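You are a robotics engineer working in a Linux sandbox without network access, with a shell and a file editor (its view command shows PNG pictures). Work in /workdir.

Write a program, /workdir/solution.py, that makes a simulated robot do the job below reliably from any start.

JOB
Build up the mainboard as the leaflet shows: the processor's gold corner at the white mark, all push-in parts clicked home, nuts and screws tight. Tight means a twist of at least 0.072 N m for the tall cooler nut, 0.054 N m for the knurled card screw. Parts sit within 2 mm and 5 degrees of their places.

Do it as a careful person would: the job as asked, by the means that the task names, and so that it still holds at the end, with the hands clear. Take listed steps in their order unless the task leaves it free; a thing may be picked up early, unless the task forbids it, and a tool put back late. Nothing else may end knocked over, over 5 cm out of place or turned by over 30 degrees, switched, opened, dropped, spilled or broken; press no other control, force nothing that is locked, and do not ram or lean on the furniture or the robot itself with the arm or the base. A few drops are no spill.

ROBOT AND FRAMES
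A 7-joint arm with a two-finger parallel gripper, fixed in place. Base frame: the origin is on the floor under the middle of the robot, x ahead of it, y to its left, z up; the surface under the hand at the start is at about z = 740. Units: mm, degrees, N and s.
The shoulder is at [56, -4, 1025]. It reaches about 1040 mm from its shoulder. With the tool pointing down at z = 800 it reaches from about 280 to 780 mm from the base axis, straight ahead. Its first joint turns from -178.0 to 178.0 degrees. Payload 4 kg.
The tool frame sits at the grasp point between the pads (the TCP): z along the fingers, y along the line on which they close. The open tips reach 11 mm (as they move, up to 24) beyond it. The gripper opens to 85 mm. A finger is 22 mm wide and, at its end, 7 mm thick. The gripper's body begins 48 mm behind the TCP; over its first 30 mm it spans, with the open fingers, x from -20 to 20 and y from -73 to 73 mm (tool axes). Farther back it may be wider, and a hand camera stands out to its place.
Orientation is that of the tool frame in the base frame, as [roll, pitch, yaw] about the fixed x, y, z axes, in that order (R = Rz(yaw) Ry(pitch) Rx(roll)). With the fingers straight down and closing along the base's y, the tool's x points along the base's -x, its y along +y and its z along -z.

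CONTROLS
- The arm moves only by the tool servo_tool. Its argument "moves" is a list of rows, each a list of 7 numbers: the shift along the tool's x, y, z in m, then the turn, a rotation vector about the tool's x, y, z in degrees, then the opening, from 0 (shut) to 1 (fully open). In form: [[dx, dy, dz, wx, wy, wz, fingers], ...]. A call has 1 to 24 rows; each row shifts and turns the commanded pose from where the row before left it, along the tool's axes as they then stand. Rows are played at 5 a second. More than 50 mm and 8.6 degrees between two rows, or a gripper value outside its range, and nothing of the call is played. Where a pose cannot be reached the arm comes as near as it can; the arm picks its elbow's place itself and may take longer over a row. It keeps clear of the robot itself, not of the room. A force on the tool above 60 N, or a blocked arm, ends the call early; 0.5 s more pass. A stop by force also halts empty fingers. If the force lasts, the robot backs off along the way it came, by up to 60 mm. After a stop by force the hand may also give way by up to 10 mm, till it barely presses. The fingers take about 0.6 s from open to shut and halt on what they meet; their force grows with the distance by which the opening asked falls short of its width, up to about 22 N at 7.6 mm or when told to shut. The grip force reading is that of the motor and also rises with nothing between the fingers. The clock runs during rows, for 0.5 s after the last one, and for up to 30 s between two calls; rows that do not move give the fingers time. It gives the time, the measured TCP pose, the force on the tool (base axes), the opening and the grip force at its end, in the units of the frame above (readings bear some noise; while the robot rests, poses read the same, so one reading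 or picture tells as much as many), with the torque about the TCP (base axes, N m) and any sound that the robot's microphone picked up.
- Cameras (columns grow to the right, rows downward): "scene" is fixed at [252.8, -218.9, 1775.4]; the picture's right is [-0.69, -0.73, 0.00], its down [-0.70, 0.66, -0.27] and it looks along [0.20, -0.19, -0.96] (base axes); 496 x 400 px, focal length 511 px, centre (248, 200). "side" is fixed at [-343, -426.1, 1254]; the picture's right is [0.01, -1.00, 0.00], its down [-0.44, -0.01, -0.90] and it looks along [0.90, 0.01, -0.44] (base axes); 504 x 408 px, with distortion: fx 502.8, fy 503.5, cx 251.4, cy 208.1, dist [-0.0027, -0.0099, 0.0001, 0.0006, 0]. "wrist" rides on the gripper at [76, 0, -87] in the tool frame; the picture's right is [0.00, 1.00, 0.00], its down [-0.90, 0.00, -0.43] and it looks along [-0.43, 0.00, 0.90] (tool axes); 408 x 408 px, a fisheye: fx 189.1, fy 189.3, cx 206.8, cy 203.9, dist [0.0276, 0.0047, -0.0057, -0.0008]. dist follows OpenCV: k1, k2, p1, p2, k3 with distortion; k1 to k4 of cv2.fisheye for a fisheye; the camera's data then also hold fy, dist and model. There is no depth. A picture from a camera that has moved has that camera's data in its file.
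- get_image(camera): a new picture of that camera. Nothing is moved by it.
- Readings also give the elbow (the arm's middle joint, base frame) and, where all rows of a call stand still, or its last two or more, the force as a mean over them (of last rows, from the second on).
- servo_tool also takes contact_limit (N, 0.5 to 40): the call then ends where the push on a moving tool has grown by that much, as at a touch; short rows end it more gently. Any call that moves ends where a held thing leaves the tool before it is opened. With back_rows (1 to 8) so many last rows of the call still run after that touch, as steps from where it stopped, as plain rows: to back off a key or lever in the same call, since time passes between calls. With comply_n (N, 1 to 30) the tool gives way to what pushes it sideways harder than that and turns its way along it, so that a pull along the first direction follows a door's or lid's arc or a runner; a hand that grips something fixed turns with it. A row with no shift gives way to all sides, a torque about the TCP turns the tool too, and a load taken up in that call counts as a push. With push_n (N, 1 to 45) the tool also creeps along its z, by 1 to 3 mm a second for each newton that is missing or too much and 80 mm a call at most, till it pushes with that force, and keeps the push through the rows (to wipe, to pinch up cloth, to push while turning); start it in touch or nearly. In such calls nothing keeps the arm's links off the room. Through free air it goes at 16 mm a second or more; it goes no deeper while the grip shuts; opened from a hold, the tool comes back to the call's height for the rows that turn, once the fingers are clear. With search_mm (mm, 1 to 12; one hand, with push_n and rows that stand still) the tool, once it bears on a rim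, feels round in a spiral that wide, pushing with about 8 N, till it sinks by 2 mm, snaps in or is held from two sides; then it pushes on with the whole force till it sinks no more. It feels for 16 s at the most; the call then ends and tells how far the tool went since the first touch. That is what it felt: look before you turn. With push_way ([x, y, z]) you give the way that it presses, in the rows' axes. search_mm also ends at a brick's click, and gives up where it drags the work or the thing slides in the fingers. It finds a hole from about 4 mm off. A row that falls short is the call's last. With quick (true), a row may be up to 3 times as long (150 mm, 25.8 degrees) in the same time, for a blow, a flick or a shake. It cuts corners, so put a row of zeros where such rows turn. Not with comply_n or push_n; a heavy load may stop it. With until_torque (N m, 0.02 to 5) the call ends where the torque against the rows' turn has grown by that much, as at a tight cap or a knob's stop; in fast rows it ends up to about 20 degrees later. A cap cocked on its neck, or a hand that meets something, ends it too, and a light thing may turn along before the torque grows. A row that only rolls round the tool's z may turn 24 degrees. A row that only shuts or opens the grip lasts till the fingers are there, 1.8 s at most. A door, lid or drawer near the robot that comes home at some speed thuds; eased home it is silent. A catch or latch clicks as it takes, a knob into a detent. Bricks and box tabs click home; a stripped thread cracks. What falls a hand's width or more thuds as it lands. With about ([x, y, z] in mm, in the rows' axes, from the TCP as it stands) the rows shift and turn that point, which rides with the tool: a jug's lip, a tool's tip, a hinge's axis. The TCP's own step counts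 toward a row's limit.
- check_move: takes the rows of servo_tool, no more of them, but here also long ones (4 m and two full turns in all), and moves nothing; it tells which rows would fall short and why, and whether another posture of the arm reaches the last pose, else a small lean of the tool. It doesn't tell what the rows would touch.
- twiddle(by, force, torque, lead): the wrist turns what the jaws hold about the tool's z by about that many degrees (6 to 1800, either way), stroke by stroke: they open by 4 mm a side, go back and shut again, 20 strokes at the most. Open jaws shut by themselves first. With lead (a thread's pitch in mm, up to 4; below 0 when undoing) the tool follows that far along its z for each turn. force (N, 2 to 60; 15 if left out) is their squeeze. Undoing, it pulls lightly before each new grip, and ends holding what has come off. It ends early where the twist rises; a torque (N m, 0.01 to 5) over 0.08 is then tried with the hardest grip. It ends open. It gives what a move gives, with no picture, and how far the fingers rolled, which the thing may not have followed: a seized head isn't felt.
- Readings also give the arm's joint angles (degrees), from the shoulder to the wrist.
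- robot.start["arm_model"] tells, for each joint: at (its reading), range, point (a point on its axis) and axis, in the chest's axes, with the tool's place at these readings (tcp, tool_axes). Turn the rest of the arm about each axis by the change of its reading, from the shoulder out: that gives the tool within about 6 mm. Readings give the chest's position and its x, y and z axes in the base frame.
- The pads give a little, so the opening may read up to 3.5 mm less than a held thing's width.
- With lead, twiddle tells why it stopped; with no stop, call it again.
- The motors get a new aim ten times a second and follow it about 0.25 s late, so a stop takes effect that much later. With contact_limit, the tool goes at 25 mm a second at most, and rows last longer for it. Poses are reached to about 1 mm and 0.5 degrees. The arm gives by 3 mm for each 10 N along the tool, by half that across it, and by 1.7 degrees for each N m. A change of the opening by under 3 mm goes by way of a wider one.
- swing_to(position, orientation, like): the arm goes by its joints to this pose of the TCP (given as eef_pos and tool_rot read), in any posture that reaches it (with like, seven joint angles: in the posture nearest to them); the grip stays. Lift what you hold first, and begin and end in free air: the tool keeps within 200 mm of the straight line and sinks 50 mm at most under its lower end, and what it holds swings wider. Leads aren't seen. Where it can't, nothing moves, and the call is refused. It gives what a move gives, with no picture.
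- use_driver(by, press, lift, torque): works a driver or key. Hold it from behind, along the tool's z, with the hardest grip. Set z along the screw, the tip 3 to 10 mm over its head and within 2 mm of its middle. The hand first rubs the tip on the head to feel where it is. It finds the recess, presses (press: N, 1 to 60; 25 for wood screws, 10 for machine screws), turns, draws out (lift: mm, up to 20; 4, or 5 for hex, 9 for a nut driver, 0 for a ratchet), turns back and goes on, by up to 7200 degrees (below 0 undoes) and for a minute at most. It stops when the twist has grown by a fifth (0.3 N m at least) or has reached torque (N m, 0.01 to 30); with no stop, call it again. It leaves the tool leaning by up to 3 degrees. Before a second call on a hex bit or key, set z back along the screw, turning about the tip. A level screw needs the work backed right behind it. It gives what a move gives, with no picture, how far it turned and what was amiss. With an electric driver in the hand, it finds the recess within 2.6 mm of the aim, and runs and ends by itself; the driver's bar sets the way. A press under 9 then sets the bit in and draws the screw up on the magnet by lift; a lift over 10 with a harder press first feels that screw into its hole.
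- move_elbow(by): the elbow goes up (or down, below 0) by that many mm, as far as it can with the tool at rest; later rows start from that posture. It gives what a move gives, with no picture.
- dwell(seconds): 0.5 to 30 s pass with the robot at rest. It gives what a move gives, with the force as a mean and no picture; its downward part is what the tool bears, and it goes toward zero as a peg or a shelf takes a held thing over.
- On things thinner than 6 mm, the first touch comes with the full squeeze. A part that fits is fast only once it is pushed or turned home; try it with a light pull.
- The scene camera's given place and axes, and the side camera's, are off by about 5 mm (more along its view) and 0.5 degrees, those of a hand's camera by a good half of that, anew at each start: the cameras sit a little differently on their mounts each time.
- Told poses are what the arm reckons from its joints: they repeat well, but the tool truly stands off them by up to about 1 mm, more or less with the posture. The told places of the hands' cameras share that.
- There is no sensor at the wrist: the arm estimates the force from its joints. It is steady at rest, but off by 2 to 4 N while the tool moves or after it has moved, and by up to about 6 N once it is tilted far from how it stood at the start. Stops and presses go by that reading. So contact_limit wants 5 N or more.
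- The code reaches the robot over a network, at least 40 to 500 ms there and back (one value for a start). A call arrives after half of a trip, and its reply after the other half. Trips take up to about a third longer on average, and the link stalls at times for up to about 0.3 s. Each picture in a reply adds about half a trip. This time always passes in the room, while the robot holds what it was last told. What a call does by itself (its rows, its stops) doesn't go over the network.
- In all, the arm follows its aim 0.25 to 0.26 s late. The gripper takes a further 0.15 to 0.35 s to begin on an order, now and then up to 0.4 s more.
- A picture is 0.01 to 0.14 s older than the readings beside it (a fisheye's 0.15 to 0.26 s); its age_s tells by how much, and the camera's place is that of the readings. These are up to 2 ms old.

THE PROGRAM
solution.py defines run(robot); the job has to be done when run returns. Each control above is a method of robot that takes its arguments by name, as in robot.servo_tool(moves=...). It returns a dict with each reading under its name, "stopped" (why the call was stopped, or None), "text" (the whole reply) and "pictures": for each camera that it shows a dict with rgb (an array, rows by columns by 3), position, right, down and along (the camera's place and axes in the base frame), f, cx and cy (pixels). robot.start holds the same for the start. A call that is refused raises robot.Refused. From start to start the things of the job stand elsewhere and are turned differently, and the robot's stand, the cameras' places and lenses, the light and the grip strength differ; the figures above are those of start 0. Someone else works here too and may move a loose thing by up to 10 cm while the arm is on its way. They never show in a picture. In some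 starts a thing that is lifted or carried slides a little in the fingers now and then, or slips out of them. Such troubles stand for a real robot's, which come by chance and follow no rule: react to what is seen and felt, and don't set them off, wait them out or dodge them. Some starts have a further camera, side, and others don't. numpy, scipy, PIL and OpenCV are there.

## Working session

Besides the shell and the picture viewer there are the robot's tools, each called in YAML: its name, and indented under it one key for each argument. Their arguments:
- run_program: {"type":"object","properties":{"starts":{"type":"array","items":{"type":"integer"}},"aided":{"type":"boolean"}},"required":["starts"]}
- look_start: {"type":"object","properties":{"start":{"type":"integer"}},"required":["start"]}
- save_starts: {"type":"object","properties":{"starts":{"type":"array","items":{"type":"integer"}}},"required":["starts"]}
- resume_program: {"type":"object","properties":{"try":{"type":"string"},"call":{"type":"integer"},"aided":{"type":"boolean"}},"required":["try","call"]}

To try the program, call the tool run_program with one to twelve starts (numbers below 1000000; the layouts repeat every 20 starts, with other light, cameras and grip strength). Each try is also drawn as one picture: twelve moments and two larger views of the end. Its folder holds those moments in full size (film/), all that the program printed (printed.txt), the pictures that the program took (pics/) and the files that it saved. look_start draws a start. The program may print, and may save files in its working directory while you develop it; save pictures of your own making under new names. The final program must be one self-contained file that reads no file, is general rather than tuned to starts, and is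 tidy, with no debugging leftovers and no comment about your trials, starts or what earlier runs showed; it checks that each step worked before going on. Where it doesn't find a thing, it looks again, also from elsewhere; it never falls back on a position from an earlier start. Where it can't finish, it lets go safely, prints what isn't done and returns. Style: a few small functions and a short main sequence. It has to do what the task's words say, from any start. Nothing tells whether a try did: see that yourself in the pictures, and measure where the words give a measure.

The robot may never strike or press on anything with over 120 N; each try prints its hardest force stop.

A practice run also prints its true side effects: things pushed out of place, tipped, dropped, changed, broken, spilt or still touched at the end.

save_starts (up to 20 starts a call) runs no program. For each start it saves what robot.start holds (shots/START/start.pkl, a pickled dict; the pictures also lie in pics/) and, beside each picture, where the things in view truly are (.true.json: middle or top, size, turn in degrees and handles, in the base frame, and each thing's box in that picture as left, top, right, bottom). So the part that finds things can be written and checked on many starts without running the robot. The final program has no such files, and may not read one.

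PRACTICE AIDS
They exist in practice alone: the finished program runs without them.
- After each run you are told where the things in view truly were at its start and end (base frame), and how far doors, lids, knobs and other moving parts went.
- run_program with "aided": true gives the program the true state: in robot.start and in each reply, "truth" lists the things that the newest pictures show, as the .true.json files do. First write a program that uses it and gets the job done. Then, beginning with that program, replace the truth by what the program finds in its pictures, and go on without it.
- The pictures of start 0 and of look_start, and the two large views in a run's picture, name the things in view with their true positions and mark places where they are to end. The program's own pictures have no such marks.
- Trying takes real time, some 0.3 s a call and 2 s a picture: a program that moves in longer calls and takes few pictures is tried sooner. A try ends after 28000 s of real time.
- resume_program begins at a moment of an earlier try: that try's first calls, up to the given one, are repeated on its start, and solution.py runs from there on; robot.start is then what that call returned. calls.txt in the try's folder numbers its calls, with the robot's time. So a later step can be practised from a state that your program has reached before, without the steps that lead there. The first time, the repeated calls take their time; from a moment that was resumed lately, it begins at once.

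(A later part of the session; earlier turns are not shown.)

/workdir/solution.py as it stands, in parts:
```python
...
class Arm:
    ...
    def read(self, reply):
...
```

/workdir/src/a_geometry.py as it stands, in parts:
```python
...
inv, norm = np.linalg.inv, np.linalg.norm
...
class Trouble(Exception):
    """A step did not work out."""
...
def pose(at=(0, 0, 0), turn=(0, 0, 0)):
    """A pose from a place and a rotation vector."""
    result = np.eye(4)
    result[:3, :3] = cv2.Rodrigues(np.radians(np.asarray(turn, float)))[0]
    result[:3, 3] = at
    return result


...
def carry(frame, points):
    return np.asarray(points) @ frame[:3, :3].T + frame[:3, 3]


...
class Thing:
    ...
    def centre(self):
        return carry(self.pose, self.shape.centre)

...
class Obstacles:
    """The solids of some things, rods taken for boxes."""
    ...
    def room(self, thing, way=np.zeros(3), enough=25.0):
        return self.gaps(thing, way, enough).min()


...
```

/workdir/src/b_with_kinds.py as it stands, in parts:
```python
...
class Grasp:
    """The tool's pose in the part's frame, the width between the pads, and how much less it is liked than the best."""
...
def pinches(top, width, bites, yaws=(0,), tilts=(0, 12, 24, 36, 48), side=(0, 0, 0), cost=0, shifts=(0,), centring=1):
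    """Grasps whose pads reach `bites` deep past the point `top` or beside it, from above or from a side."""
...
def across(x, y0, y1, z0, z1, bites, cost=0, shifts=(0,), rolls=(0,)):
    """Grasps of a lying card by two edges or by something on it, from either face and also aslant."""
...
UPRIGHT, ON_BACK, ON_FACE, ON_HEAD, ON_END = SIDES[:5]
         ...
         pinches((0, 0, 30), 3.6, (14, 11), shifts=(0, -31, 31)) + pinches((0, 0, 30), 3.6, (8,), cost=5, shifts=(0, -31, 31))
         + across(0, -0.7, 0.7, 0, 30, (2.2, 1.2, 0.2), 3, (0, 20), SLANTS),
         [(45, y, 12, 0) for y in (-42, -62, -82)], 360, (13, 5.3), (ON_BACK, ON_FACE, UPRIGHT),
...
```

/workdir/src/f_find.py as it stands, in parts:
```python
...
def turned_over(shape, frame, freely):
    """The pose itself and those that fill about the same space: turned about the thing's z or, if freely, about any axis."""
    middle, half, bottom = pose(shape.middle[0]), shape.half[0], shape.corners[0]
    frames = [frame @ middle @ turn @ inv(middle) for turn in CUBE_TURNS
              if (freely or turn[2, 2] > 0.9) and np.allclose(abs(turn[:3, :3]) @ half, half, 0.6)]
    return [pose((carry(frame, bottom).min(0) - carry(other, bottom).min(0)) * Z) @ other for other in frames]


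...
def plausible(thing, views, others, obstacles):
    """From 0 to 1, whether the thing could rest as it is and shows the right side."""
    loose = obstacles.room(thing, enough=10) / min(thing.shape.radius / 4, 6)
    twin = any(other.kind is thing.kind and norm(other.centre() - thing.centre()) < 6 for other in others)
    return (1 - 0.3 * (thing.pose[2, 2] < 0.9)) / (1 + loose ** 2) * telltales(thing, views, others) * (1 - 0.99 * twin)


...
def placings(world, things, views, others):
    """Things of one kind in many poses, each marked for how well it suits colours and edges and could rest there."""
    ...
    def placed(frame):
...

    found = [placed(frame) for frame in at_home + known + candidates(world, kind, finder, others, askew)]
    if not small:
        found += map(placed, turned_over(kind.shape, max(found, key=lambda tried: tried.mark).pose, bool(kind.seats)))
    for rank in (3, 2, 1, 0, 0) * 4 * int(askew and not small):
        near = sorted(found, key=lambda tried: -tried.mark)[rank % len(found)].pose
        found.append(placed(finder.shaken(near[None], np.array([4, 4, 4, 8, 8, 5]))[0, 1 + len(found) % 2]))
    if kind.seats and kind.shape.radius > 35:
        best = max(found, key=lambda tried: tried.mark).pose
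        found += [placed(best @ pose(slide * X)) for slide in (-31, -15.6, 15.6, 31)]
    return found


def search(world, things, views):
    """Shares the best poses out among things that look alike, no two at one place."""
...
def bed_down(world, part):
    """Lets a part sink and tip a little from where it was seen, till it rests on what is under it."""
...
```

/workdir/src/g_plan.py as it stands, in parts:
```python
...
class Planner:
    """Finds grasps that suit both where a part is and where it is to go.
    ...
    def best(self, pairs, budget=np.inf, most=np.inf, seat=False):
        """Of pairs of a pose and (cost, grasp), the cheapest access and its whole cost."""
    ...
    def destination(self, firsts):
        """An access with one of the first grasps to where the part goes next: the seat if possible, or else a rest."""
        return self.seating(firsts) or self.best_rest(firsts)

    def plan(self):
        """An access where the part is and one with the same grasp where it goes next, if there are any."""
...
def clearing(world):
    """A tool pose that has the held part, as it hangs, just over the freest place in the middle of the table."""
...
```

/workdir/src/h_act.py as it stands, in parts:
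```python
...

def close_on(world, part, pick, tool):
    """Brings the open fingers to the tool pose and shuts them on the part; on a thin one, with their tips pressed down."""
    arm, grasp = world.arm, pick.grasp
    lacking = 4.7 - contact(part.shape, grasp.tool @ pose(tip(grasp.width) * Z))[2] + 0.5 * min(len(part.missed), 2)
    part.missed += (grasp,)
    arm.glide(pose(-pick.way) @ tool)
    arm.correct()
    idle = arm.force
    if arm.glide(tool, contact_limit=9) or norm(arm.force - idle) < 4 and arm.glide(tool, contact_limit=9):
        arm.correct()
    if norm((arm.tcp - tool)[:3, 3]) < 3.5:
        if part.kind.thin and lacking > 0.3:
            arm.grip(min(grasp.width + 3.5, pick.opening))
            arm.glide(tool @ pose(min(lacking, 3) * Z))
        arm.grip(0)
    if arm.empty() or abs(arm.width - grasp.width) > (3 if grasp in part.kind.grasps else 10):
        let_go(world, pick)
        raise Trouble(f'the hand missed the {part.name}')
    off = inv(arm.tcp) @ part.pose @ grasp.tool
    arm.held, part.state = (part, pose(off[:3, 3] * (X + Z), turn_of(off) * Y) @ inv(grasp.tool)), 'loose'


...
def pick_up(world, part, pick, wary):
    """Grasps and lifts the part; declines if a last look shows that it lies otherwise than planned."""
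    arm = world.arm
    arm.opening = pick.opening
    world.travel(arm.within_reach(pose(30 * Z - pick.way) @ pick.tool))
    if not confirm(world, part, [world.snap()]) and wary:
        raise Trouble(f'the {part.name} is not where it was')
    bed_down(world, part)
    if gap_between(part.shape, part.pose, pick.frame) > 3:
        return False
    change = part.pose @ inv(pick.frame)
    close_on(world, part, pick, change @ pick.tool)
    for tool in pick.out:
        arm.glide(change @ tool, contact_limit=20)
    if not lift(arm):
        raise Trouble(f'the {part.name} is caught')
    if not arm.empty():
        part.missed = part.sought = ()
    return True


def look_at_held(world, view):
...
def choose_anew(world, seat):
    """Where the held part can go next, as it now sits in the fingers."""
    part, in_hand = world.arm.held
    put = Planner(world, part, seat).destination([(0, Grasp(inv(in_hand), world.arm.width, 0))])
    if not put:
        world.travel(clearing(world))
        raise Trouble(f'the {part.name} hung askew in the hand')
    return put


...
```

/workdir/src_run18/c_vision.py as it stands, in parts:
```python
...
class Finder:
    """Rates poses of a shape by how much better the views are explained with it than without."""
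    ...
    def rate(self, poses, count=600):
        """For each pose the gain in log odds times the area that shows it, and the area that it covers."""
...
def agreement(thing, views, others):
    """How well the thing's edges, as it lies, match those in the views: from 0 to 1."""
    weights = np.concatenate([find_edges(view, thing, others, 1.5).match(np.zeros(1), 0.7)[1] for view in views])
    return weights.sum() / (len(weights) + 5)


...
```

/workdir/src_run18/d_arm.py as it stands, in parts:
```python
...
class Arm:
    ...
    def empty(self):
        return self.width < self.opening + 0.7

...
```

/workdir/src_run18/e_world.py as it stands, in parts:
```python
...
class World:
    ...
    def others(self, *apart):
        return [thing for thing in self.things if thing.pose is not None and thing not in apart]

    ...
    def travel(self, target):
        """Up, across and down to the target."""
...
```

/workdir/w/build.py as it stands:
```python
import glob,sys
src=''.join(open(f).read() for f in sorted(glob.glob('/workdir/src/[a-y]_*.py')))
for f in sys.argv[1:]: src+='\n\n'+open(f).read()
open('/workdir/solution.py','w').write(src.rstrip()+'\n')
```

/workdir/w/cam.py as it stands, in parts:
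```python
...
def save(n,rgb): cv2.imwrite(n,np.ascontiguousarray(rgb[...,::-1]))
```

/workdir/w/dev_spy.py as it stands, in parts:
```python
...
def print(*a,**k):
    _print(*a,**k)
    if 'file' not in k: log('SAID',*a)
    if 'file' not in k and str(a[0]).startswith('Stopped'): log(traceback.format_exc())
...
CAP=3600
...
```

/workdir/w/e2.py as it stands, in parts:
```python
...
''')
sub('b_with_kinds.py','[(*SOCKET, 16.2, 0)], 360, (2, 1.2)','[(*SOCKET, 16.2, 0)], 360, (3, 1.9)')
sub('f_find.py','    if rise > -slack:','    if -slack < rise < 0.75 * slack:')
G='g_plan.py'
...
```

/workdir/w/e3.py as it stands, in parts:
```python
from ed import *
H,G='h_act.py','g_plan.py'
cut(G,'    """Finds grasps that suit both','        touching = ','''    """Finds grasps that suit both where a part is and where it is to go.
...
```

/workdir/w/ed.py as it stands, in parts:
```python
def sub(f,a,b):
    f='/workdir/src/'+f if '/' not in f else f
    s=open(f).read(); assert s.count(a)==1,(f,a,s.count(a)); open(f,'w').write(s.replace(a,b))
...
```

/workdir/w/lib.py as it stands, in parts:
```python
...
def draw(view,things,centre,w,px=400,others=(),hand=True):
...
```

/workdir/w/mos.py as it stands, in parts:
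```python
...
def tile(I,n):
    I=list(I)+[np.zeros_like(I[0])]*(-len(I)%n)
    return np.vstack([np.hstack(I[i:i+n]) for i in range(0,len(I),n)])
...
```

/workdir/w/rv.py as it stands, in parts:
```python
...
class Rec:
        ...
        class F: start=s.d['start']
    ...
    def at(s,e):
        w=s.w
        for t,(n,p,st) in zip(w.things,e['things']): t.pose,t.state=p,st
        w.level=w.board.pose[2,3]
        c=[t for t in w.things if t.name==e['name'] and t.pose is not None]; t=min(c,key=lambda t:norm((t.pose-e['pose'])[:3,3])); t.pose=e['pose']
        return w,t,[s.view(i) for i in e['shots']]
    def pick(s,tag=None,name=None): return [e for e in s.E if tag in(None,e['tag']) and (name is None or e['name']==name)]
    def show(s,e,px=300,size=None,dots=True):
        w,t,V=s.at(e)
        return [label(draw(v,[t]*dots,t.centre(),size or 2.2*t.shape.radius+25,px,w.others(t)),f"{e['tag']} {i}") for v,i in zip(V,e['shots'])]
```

```bash
cd /workdir && cut -c1-210 runs/021_start124/log.txt | grep -v "swing_to\|picture\|dwell" | head -90; grep -A12 "^INSTALL memory" runs/018_start124/log.txt | cut -c1-200 | head -14
```

```text
PLAN memory card NO PICK [291.1 108.5  14.3] up [-0.0, 0.91, -0.41]
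RESCUE memory card [291.1 108.5  14.3] [-0.0, 0.91, -0.41]
   #1 t925 servo_tool 24  [275.6 108.1  97.3] F [1.  0.1 0.7] Tz 0.2 w 40.0 j3 4 
confirm memory card True q0.48 moved [-0.3 -0.3 -0.2] [-0.   0.   0.1]
CLOSE memory card w27.4 overlap 1.0 at [287.2 107.9  35.1] z [0.34, -0.01, -0.94] y [-0.02, -1.0, -0.0]
   #4 t928 servo_tool 1  [276.3 109.3  71.5] F [0.3 0.3 3.3] Tz -0.09 w 40.0 j3 4 
   #6 t931 servo_tool 1 {'contact_limit': 9} [287.8 108.1  35.5] F [0.2 0.7 2.8] Tz 0.25 w 40.0 j3 5 
   #8 t934 servo_tool 1  [287.2 107.4  34.8] F [-0.3  0.5  1.4] Tz 0.22 w 40.0 j3 4 
   #9 t935 servo_tool 3  [287.3 107.2  34.7] F [-0.2  0.3  1.8] Tz 0.0 w 30.8 j3 4 
   #10 t936 servo_tool 1  [288.3 107.8  33.9] F [0.7 0.1 4.6] Tz 0.09 w 30.8 j3 4 
   #11 t938 servo_tool 3  [289.3 105.8  34.3] F [-1.1  2.8  5.8] Tz -0.06 w 3.5 j3 4 
   #12 t940 servo_tool 3  [289.2 105.7  34.3] F [0.1 0.2 1.5] Tz 0.06 w 40.0 j3 4 
   #13 t941 servo_tool 1  [276.8 107.   65.6] F [-1.1 -0.2  1.4] Tz 0.17 w 40.0 j3 4 
SAID the hand missed the memory card; looking again
   #15 t944 servo_tool 1 {'contact_limit': 15} [276.4 107.4  90.5] F [ 0.2 -0.9  0.4] Tz 0.09 w 40.0 j3 4 
   #16 t945 servo_tool 2  [276.3 106.9 175.2] F [0.8 0.3 0.3] Tz 0.21 w 40.0 j3 5 
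TROUBLE memory card
   #17 t948 servo_tool 9  [221.6  65.7 124.1] F [ 1.4 -0.8  0. ] Tz 0.18 w 85.3 j3 -15 
   #20 t950 servo_tool 1  [221.6  65.8 124.5] F [ 1.  -0.8 -0.3] Tz 0.14 w 85.3 j3 -15 
   #22 t958 servo_tool 1  [275.   28.7 123.8] F [-0.4  0.3  1.4] Tz 0.31 w 85.3 j3 1 
   #25 t962 servo_tool 1  [274.9  28.8 123.9] F [-1.   0.4  1.3] Tz 0.22 w 85.3 j3 1 
   #28 t970 servo_tool 1  [-22.8  -4.1 158.7] F [ 0.1 -1.1 -0.6] Tz 0.04 w 85.3 j3 2 
   #31 t977 servo_tool 24  [ 20.   -4.9 159.2] F [ 0.3  0.5 -0.7] Tz 0.0 w 85.3 j3 -25 
   #32 t978 servo_tool 1  [ 20.   -5.2 159.4] F [ 0.   0.4 -0.1] Tz 0.18 w 85.3 j3 -25 
   #35 t980 servo_tool 1  [ 20.1  -5.2 159.3] F [ 0.   0.5 -0.1] Tz 0.25 w 85.3 j3 -25 
   #37 t984 servo_tool 1  [ 307.6 -200.8  192.5] F [-0.1 -1.   0.3] Tz 0.03 w 85.3 j3 1 
   #40 t988 servo_tool 7  [ 107.5 -199.8  192.8] F [-0.3 -0.6 -1.2] Tz 0.13 w 85.3 j3 -0 
   #43 t991 servo_tool 7  [-112.3 -198.2  189.7] F [-0.6 -0.1  0.7] Tz 0.14 w 85.3 j3 -8 
   #46 t995 servo_tool 7  [-312.5 -198.6  190.7] F [-0.8 -1.3  1.4] Tz 0.0 w 85.3 j3 -20 
   #49 t998 servo_tool 7  [-312.4   18.9  175. ] F [ 1.2 -0.8 -0.1] Tz 0.14 w 85.3 j3 -13 
   #52 t1002 servo_tool 7  [-111.9   16.7  175.3] F [ 0.5 -0.5  1.2] Tz 0.0 w 85.3 j3 -16 
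   #55 t1005 servo_tool 7  [108.   19.4 176.5] F [0.2 0.4 0.6] Tz 0.07 w 85.3 j3 -18 
   #58 t1009 servo_tool 7  [308.   14.3 176.1] F [ 0.1 -0.7  0.5] Tz 0.18 w 85.3 j3 -16 
   #61 t1014 servo_tool 14  [11.8 56.  94.1] F [-0.4 -1.3 -1. ] Tz 0.22 w 85.3 j3 -3 
   #64 t1017 servo_tool 5  [-107.7   55.6   93.2] F [-0.3 -1.7 -0.4] Tz 0.15 w 85.3 j3 -6 
   #67 t1024 servo_tool 24  [-17.9 -45.4  93.1] F [-0.3  0.4  0.4] Tz 0.14 w 85.3 j3 -28 
   #68 t1025 servo_tool 1  [-17.8 -45.3  93.4] F [-0.2  0.3  0.4] Tz -0.01 w 85.3 j3 -28 
   #71 t1027 servo_tool 1  [-17.7 -45.4  93.3] F [-0.3  0.3  0.2] Tz 0.05 w 85.3 j3 -28 
   #73 t1030 servo_tool 1  [104.3 -44.6  93.2] F [0.  0.4 1.3] Tz 0.35 w 85.3 j3 -0 
   #76 t1037 servo_tool 1  [104.3 -44.6  93.2] F [0.1 0.1 1.5] Tz 0.3 w 85.3 j3 -0 
   #79 t1047 servo_tool 1  [222.7  64.1 132. ] F [ 0.5 -1.2 -0.5] Tz 0.1 w 85.3 j3 -0 
   #82 t1049 servo_tool 1  [222.7  64.1 132.1] F [ 0.4 -1.2 -0.6] Tz 0.11 w 85.3 j3 -0 
   #85 t1058 servo_tool 1  [276.   27.2 132.5] F [-0.9  0.3  1.4] Tz 0.05 w 85.3 j3 2 
found memory card [292.4 106.5  17. ] [0.0, 0.0, 1.0] mark 41 pics 18 cpu 29 TRUE []
PLAN memory card [292.4 106.5  17. ] up [0.0, 0.0, 1.0] -> seat cost 1.2+0.6+3.5 w3.6 z [0.4, -0.01, -0.91] out 0 [] cpu 0
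   #88 t1084 servo_tool 9  [273.9 106.6 107.2] F [0.3 0.4 1.2] Tz 0.26 w 15.1 j3 -9 
confirm memory card True q0.41 moved [ 0.  -0.4  0.3] [ 0.7  1.  -0.1]
CLOSE memory card w3.6 overlap 5.7 at [287.8 106.7  45.1] z [0.41, -0.03, -0.91] y [0.02, 1.0, -0.02]
   #91 t1086 servo_tool 2  [273.8 107.5  77.4] F [0.4 1.  1.7] Tz 0.17 w 15.1 j3 -10 
   #93 t1090 servo_tool 1 {'contact_limit': 9} [287.4 106.7  44.8] F [-0.7  0.5  1. ] Tz 0.3 w 15.1 j3 -9 
   #95 t1092 servo_tool 3  [287.5 106.9  44.9] F [-0.9  0.   1.1] Tz 0.22 w 3.5 j3 -9 
   #96 t1094 servo_tool 1 {'contact_limit': 15} [287.1 106.7  70.4] F [0.1 0.8 0. ] Tz 0.06 w 3.5 j3 -9 
   #97 t1100 servo_tool 24  [ 61.7 -74.9 106.6] F [-0.7 -0.7  0. ] Tz -0.03 w 3.5 j3 1 
   #98 t1100 servo_tool 2  [ 51.2 -83.   86.7] F [-0.4 -0.7  1.2] Tz 0.08 w 3.5 j3 2 
held memory card slide 0.8 q0.35 [ 0.1 -0.5  0. ] [0.1 0.9 0.3]
   #101 t1103 servo_tool 1 {'contact_limit': 8} [ 50.8 -83.2  70.2] F [ 0.3 -0.6  1. ] Tz 0.13 w 3.5 j3 2 
   #103 t1105 servo_tool 1  [ 50.7 -83.2  70.5] F [ 0.  -0.8  0.8] Tz 0.09 w 3.5 j3 1 
INSTALL memory card seat tool at [ 50.9 -82.8  55. ] z [-0.43, -0.0, -0.9]
   #104 t1107 servo_tool 1 {'contact_limit': 6} [ 51.3 -82.7  52.5] F [ 0.1 -0.9  1.5] Tz 0.15 w 3.5 j3 1 stopped in row 1: contact
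   #105 t1124 servo_tool 6 {'push_n': 24, 'search_mm': 4} [ 51.  -81.6  51.6] F [-10.8   4.1   9.7] Tz 0.06 w 4.1 j3 3 the tool went since the first touch: [1.0, -0.7, -0.7]
SAID CAP; not done: ['memory card', 'processor sink', 'nut', 'nut', 'fan', 'network card', 'graphics card', 'screw', 'screw']
SAID t1124
cpu 38.810443919
INSTALL memory card seat tool at [ 44.6 -42.3  52.4] z [0.0, -0.03, -1.0]
   #448 t812 servo_tool 1 {'contact_limit': 6} [ 44.7 -41.4  58. ] F [ 0.9 -1.2 -4.6] Tz 0.16 w 3.5 j3 1 stopped in row 1: contact
   #449 t830 servo_tool 6 {'push_n': 24, 'search_mm': 4} [ 44.4 -41.3  55.1] F [ 0.1 -0.6  4.9] Tz 0.42 w 4.1 j3 3 the tool went since the first touch: [-0.3, 0.6, -2.3]
   #450 t831 servo_tool 6 {'push_n': 24} [ 44.6 -41.3  50.7] F [-2.4  4.8 23.5] Tz 0.56 w 4.1 j3 3 heard: snap
   #451 t832 dwell 0  [ 44.6 -41.3  50.6] F [-2.3  4.9 23.3] Tz 0.52 w 4.1 j3 3 
   #452 t833 servo_tool 1  [ 44.5 -41.4  50.7] F [-1.4 -0.5 11.1] Tz 0.57 w 4.1 j3 3 
entered True
   #453 t835 servo_tool 3  [ 44.5 -41.4  50.7] F [-0.3  0.   0.3] Tz 0.13 w 15.9 j3 4 
   #454 t836 servo_tool 1  [ 43.  -44.5  78.8] F [ 0.5 -0.5 -1.3] Tz 0.03 w 15.9 j3 4 
DONE memory card t836
PLAN memory card [289.9  87.6  22.6] up [-0.0, 0.0, 1.0] -> seat cost 0.6+0.3+3.5 w3.6 z [0.2, -0.0, -0.98] out 0 [] cpu 0
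   #455 t840 servo_tool 9  [281.1  88.9 113.7] F [-0.4 -0.3  0.8] Tz 0.13 w 15.9 j3 10 
   #456 t842 dwell 0  [280.7  88.7 113.3] F [-0.5 -0.6  0.6] Tz 0.16 w 15.9 j3 10 
--
```

```bash
cd /workdir/w && export OMP_NUM_THREADS=1 OPENBLAS_NUM_THREADS=1 && python3 - <<'EOF'
from ed import *
sub('b_with_kinds.py','''         + across(0, -0.7, 0.7, 0, 30, (2.2, 1.2, 0.2)''','''         + pinches((0, 0, 0), 1.4, (8,), side=ON_HEAD, cost=3) + across(0, -0.7, 0.7, 0, 30, (2.2, 1.2, 0.2)''')
sub('f_find.py','''        best = max(found, key=lambda tried: tried.mark).pose
        found += [placed(best @ pose(slide * X)) for slide in (-31, -15.6, 15.6, 31)]
''','''        best = max(found, key=lambda tried: tried.mark)
        sunk = -obstacles.room(best)
        found += [placed(best.pose @ pose(slide * X)) for slide in (-31, -15.6, 15.6, 31)]
        found += map(placed, turned_over(kind.shape, pose(sunk * Z) @ best.pose, True) if sunk > 2.5 else [])
''')
sub('h_act.py','''def close_on(''','''def set_aside(world, reason):
    """Carries the held part to a free place, to be let go and looked at there."""
    world.travel(clearing(world))
    raise Trouble(f'the {world.arm.held[0].name} {reason}')


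def close_on(''')
sub('h_act.py','''    if arm.empty() or abs(arm.width - grasp.width) > (3 if grasp in part.kind.grasps else 10):
''','''    flipped = part.kind.thin and arm.width < 5.5
    if arm.empty() or abs(arm.width - grasp.width) > (3 if grasp in part.kind.grasps else 10) and not flipped:
''')
sub('h_act.py','''        part.missed = part.sought = ()
    return True''','''        part.missed = part.sought = ()
        if arm.width < pick.grasp.width - 10:
            set_aside(world, 'turned in the fingers')
    return True''')
sub('h_act.py','''    put = Planner(world, part, seat).destination([(0, Grasp(inv(in_hand), world.arm.width, 0))])
    if not put:
        world.travel(clearing(world))
        raise Trouble(f'the {part.name} hung askew in the hand')
    return put
''','''    put = Planner(world, part, seat).destination([(0, Grasp(inv(in_hand), world.arm.width, 0))])
    return put or set_aside(world, 'hung askew in the hand')
''')
sub('h_act.py','''        world.travel(clearing(world))
    raise Trouble(f'the {part.name} lay awkwardly')''','''        set_aside(world, 'lay awkwardly')
    raise Trouble(f'the {part.name} could not be grasped where it lay')''')
EOF
cat > t1.py <<'EOF'
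from rv import *
R=Rec('021_start124'); ims=[]
e=R.pick('again')[0]; w,t,V=R.at(e); K=inv(w.furniture['rack'].pose); ims+=R.show(e,size=170,px=400)[:1]
for k in range(3):
    t.state='lost'; t.pose=e['before']; search(w,[t],V[:2]); print(carry(K,t.centre()),t.pose[2,:3],'%.0f'%(1000*t.mark))
ims.append(draw(V[0],[t],t.centre(),170,400,w.others(t))); ims.append(draw(V[0],[],t.centre(),170,400,w.others(t)))
t.state='loose'; seat=w.board.pose@pose((45,-82,12)); bed_down(w,t)
for k in range(4):
    t0=time.time(); pick,put=Planner(w,t,seat,()).plan()
    print(pick and (pick.grasp.width,pick.grasp.cost,pick.cost,put.cost,put.seat,carry(inv(w.board.pose)@put.frame,t.shape.centre),(inv(w.board.pose)@put.frame)[:3,2]),time.time()-t0)
    if not pick or put.seat: break
    t.pose=put.frame
save('t.png',tile(ims,3))
EOF
python3 t1.py | sed 's/\(\.[0-9][0-9]\)[0-9]*/\1/g'
```

```text
[ 0.83 14.84 17.7 ] [ 0. -0.  1.] 48
[ 0.83 14.83 17.7 ] [ 0. -0.  1.] 48
[16.39 14.99 21.04] [0.01 0.   1.  ] 45
(3.6, 1.2, np.float64(0.67), np.float64(3.49), True, array([ 45. , -82.1,  27. ]), array([0., 0., 1.])) 0.31
```

View /workdir/w/t.png

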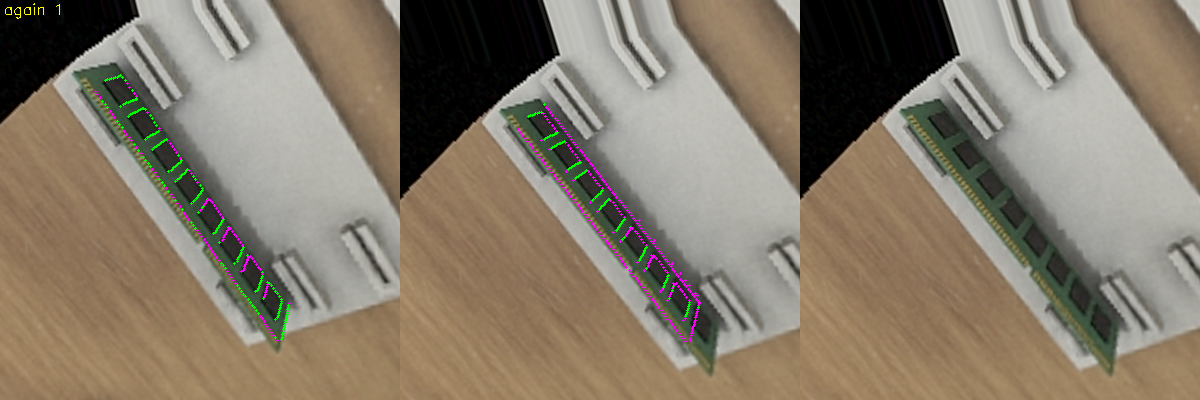

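```bash
cd /workdir/w && export OMP_NUM_THREADS=1 OPENBLAS_NUM_THREADS=1 && cat > t1.py <<'EOF'
from rv import *
R=Rec('021_start124'); ims=[]
e=R.pick('again')[0]; w,t,V=R.at(e); K=inv(w.furniture['rack'].pose); o=w.others(t)
t.state='lost'; t.pose=e['before']; F=placings(w,[t],V[:2],o); F.sort(key=lambda f:-f.mark); fd=Finder(t.shape,V[:2],o)
for f in F[:4]+[f for f in F if f.pose[2,2]<-.9][:5]:
    print(carry(K,f.centre()),f.pose[2,:3],(K@f.pose)[0,0].round(),'%.0f'%(1000*f.mark),'q%.2f'%agreement(f,V[:2],o),'room %.1f'%Obstacles(o).room(f),[int(x[0]) for x in fd.rate(f.pose[None])])
f=[f for f in F if f.pose[2,2]<-.9][0]
ims=[draw(v,[g],t.centre(),170,400,o) for g in (F[0],f) for v in V[:2]]
save('t.png',tile(ims,4))
EOF
python3 t1.py | sed 's/\(\.[0-9][0-9]\)[0-9]*/\1/g'
```

```text
[ 0.83 14.84 17.7 ] [ 0. -0.  1.] -1.0 48 q0.46 room -5.5 [2864, 1318]
[ 0.83 14.83 17.7 ] [ 0. -0.  1.] -1.0 48 q0.46 room -5.5 [2856, 1318]
[ 0.84 14.84 17.7 ] [ 0. -0.  1.] -1.0 48 q0.46 room -5.5 [2857, 1318]
[ 0.84 14.83 17.71] [ 0. -0.  1.] -1.0 48 q0.46 room -5.5 [2864, 1318]
[ 0.8  14.9  23.14] [ 0. -0. -1.] 1.0 35 q0.39 room -0.2 [2059, 1241]
[ 0.8  14.9  23.13] [ 0. -0. -1.] 1.0 34 q0.39 room -0.2 [2052, 1241]
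[ 0.8  14.9  23.15] [ 0. -0. -1.] 1.0 34 q0.39 room -0.2 [2074, 1241]
[ 0.83 14.71 23.22] [ 0.  0. -1.] -1.0 29 q0.35 room 0.1 [2066, 1287]
[ 0.83 14.71 23.24] [ 0.  0. -1.] -1.0 29 q0.35 room 0.2 [2070, 1288]
```

View /workdir/w/t.png

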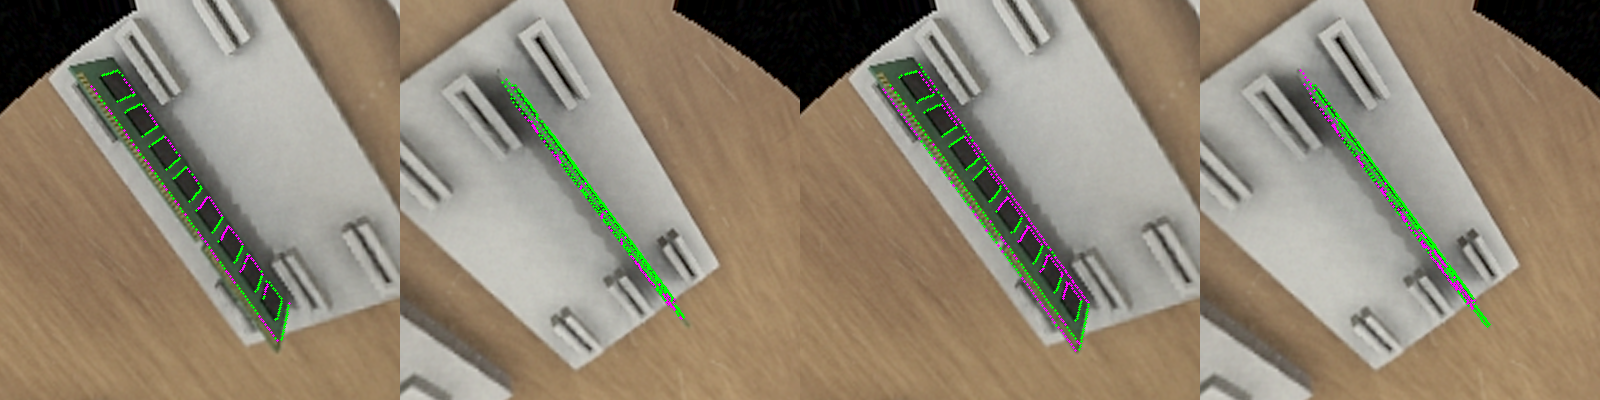

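```bash
cd /workdir/w && export OMP_NUM_THREADS=1 OPENBLAS_NUM_THREADS=1 && python3 - <<'EOF'
from ed import *
sub('f_find.py','''    loose = obstacles.room(thing, enough=10) / min(thing.shape.radius / 4, 6)
''','''    room = obstacles.room(thing, enough=10)
    loose = room / min(thing.shape.radius / 4, 6 if room > 0 else 3.5)
''')
EOF
python3 t1.py | head -2; cat pl.py | cut -c1-260
```

```text
[ 0.82 14.82 23.49] [0. 0. 1.] -1.0 37 q0.33 room 0.4 [2023, 1368]
[ 0.82 14.82 23.51] [0. 0. 1.] -1.0 37 q0.33 room 0.4 [2015, 1368]
from sv import *
from multiprocessing import Pool
def mkworld(n):
    w,V=calsv(n); R=refs(n)
    for t in [*w.furniture.values(),*w.parts]:
        r=next(r for r in R if r.name==t.name); R.remove(r); t.pose=r.pose
        if t.shape.rod.all(): t.pose=t.pose@spin(Z,np.degrees(np.arctan2(-t.pose[2,0],t.pose[2,1])))
    w.furniture['rack'].shape=RACK
    for k in ('memory card','processor','coin cell'):
        for t,h in zip([t for t in w.parts if t.name==k],homes(w,PART[k])): t.pose=h; t.state='home'
    return w
def sim(w,part,seats,log,chain=()):
    for k in range(7):
        bed_down(w,part); t0=time.time(); pick,put=Planner(w,part,seats,chain).plan(); dt=time.time()-t0
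        bl=pick.blockers+put.blockers+(shut_in(w,part,seats) if put.seat else [])
        if bl:
            log.append(f'[{part.name[:4]} blocked by {bl[0].name[:4]}]'); sim(w,bl[0],None,log,(*chain,part)); continue
        seat=put.seat; part.pose=put.frame; c=pick.cost+put.cost+pick.grasp.cost
        if not seat or c>7 or dt>5:
            log.append(f"{part.name[:4]}{'>seat' if seat else '>%d,%d'%tuple(carry(inv(w.board.pose),part.centre())[:2])} c{pick.cost:.0f}+{put.cost:.0f}+{pick.grasp.cost:.0f}"+(f' t{dt:.0f}' if dt>2 else '')+(' slide' if pick.out else ''))
        part.state='seated' if seat else 'loose'
        if seat or seats is None: return
    raise Trouble('loop '+part.name)
def why(w,part,frame=None,seat=False):
    import collections
    pl=Planner(w,part,waiting=()); C=collections.Counter(); frame=part.pose if frame is None else frame; O=pl.obstacles
    def worst(g): g=np.where(pl.movable,9,g); k=g.argmin(); return O.owner[k].name+str(k-list(O.owner).index(O.owner[k])),g[k]
    for g in part.kind.grasps:
        tool=w.arm.eased(frame@g.tool,7)[0]
        if tool[2,2]>.2: continue
        closed=Thing('',hand(round(g.width)),tool); op=Thing('',hand(round(min(g.width+6,85))),tool)
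        if w.arm.posture(tool)[0] is None: r='reach'
        elif worst(O.gaps(closed))[1]<-.3: r='closed '+worst(O.gaps(closed))[0]
        elif pl.access(frame,g,seat=seat): r='OK'
        elif pl.access(frame,g,trapped=True): r='trapped'
        elif Obstacles([part.at(frame)]).room(op,-40*tool[:3,2])<1: r='self'
        elif worst(O.gaps(op,-40*tool[:3,2]))[1]<-.3: r='open '+worst(O.gaps(op,-40*tool[:3,2]))[0]
        else: r='other'
        C[r]+=1
    return dict(C)
def go(n):
    w=mkworld(n); log=[]; t0=time.time()
    for kind in PARTS:
        for part,(x,y,z,yaw) in zip([p for p in w.parts if p.kind is kind],kind.seats):
            seat=w.board.pose@P(x,y,z,yaw)
            try: sim(w,part,seat,log)
            except Trouble as e: log.append('!!!'+str(e)+str(part.pose[2,:3].round(1))+str({k:v for k,v in why(w,part).items() if k[:2]!='cl' or 'table' in k})); part.pose=seat; part.state='seated'
    return f'{n} ({time.time()-t0:.0f}s): '+'; '.join(log)
if __name__=='__main__':
    with Pool(2) as p:
        for r in p.imap(go,[int(a) for a in sys.argv[1:]] or range(20)): print(r,flush=True)
```

```bash
cd /workdir/w && export OMP_NUM_THREADS=1 OPENBLAS_NUM_THREADS=1 && sed -e 's/^        bl=pick.blockers/        if not pick: raise Trouble("no pick "+part.name)\n&/' -e 's/^            try: sim/            if "card" not in kind.name: part.pose=seat; part.state="seated"; continue\n&/' -e "s/c{pick.cost:.0f}/w{pick.grasp.width:.0f} c{pick.cost:.0f}/" -e 's/if not seat or c>7 or dt>5/if not seat or c>7 or dt>5 or "gra" in part.name/' pl.py > pl2.py && time timeout 400 python3 pl2.py | cut -c1-330
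```

```text
0 (15s): netw>-274,-208 w16 c0+0+1; grap>seat w13 c3+0+0
1 (9s): netw>-333,-210 w16 c0+0+1 t3; [netw blocked by grap]; grap>248,-209 w38 c0+2+0 t3; grap>seat w13 c1+0+1
2 (21s): netw>239,-211 w16 c0+0+1 t2; grap>240,-211 w64 c0+2+0 t6 slide; grap>seat w13 c1+0+1
3 (12s): netw>-327,-202 w16 c0+1+1 t5; [netw blocked by grap]; grap>351,-203 w64 c1+0+5 t2 slide; grap>seat w13 c1+0+1
4 (21s): netw>248,-211 w54 c0+3+2 t3 slide; grap>241,-211 w64 c0+0+4 t3 slide; grap>seat w13 c1+0+1
5 (15s): netw>-328,-210 w16 c2+0+1 t2; [netw blocked by grap]; grap>324,-208 w64 c0+2+0 t3; grap>seat w13 c1+0+1
6 (26s): [memo blocked by grap]; grap>479,-214 w50 c2+0+12 t3; netw>-319,-210 w16 c0+2+1; grap>seat w13 c1+0+1
7 (21s): netw>-324,-212 w16 c0+0+1 t2; [netw blocked by grap]; grap>259,-211 w64 c2+0+2 t3; grap>seat w13 c1+0+1
8 (20s): [memo blocked by netw]; netw>-337,-206 w64 c1+0+5; grap>240,-206 w64 c1+0+1 t5; grap>seat w13 c1+0+1
9 (11s): memo>seat w4 c5+4+1; netw>217,-208 w64 c0+1+3 t3 slide; grap>245,-208 w64 c1+0+2 t5; grap>seat w13 c1+0+1
10 (33s): netw>-259,-217 w64 c0+0+6; [netw blocked by grap]; grap>295,-215 w63 c4+4+8 t9 slide; grap>seat w13 c1+0+1
11 (12s): netw>221,-203 w54 c0+0+1 t3; grap>-296,-205 w38 c2+0+0 t3; grap>seat w13 c1+1+1
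12 (20s): netw>-329,-213 w16 c0+2+1 t3; !!!no pick graphics card[-0.  -0.6  0.8]{'reach': 581, 'closed table0': 4}
13 (16s): [memo blocked by grap]; [grap blocked by netw]; netw>437,-208 w54 c1+0+1 t2; grap>488,17 w64 c0+0+0; grap>490,-208 w64 c0+0+0 t2; grap>seat w13 c1+0+1
14 (15s): [memo blocked by netw]; netw>276,-208 w16 c1+0+1 t3; grap>seat w2 c0+0+9
15 (15s): grap>396,-212 w64 c3+0+3 t5; grap>seat w13 c2+0+1
16 (15s): netw>211,-205 w54 c2+0+3 t3; grap>241,-205 w64 c3+2+2 t3 slide; grap>seat w13 c1+0+1
17 (26s): netw>-308,-203 w16 c0+0+1 t2; grap>239,-203 w64 c2+0+4 t17 slide; grap>seat w13 c1+0+1
18 (19s): netw>-315,-187 w54 c4+1+6 t4; netw>-340,-212 w16 c1+2+1 t2; grap>-313,-212 w38 c0+2+0 t3; grap>seat w13 c1+1+1
19 (9s): grap>-304,-211 w64 c10+0+2 t2; grap>seat w13 c1+0+1
real	3m19.035s
user	5m59.747s
sys	0m0.424s
```

```bash
cd /workdir && rm -rf src_run22 && cp -r src src_run22 && python3 w/build.py w/dev_spy.py && python3 -m pyflakes solution.py 2>/dev/null | head; python3 -c "import ast;ast.parse(open('solution.py').read())"
```

```text
(no output)
```

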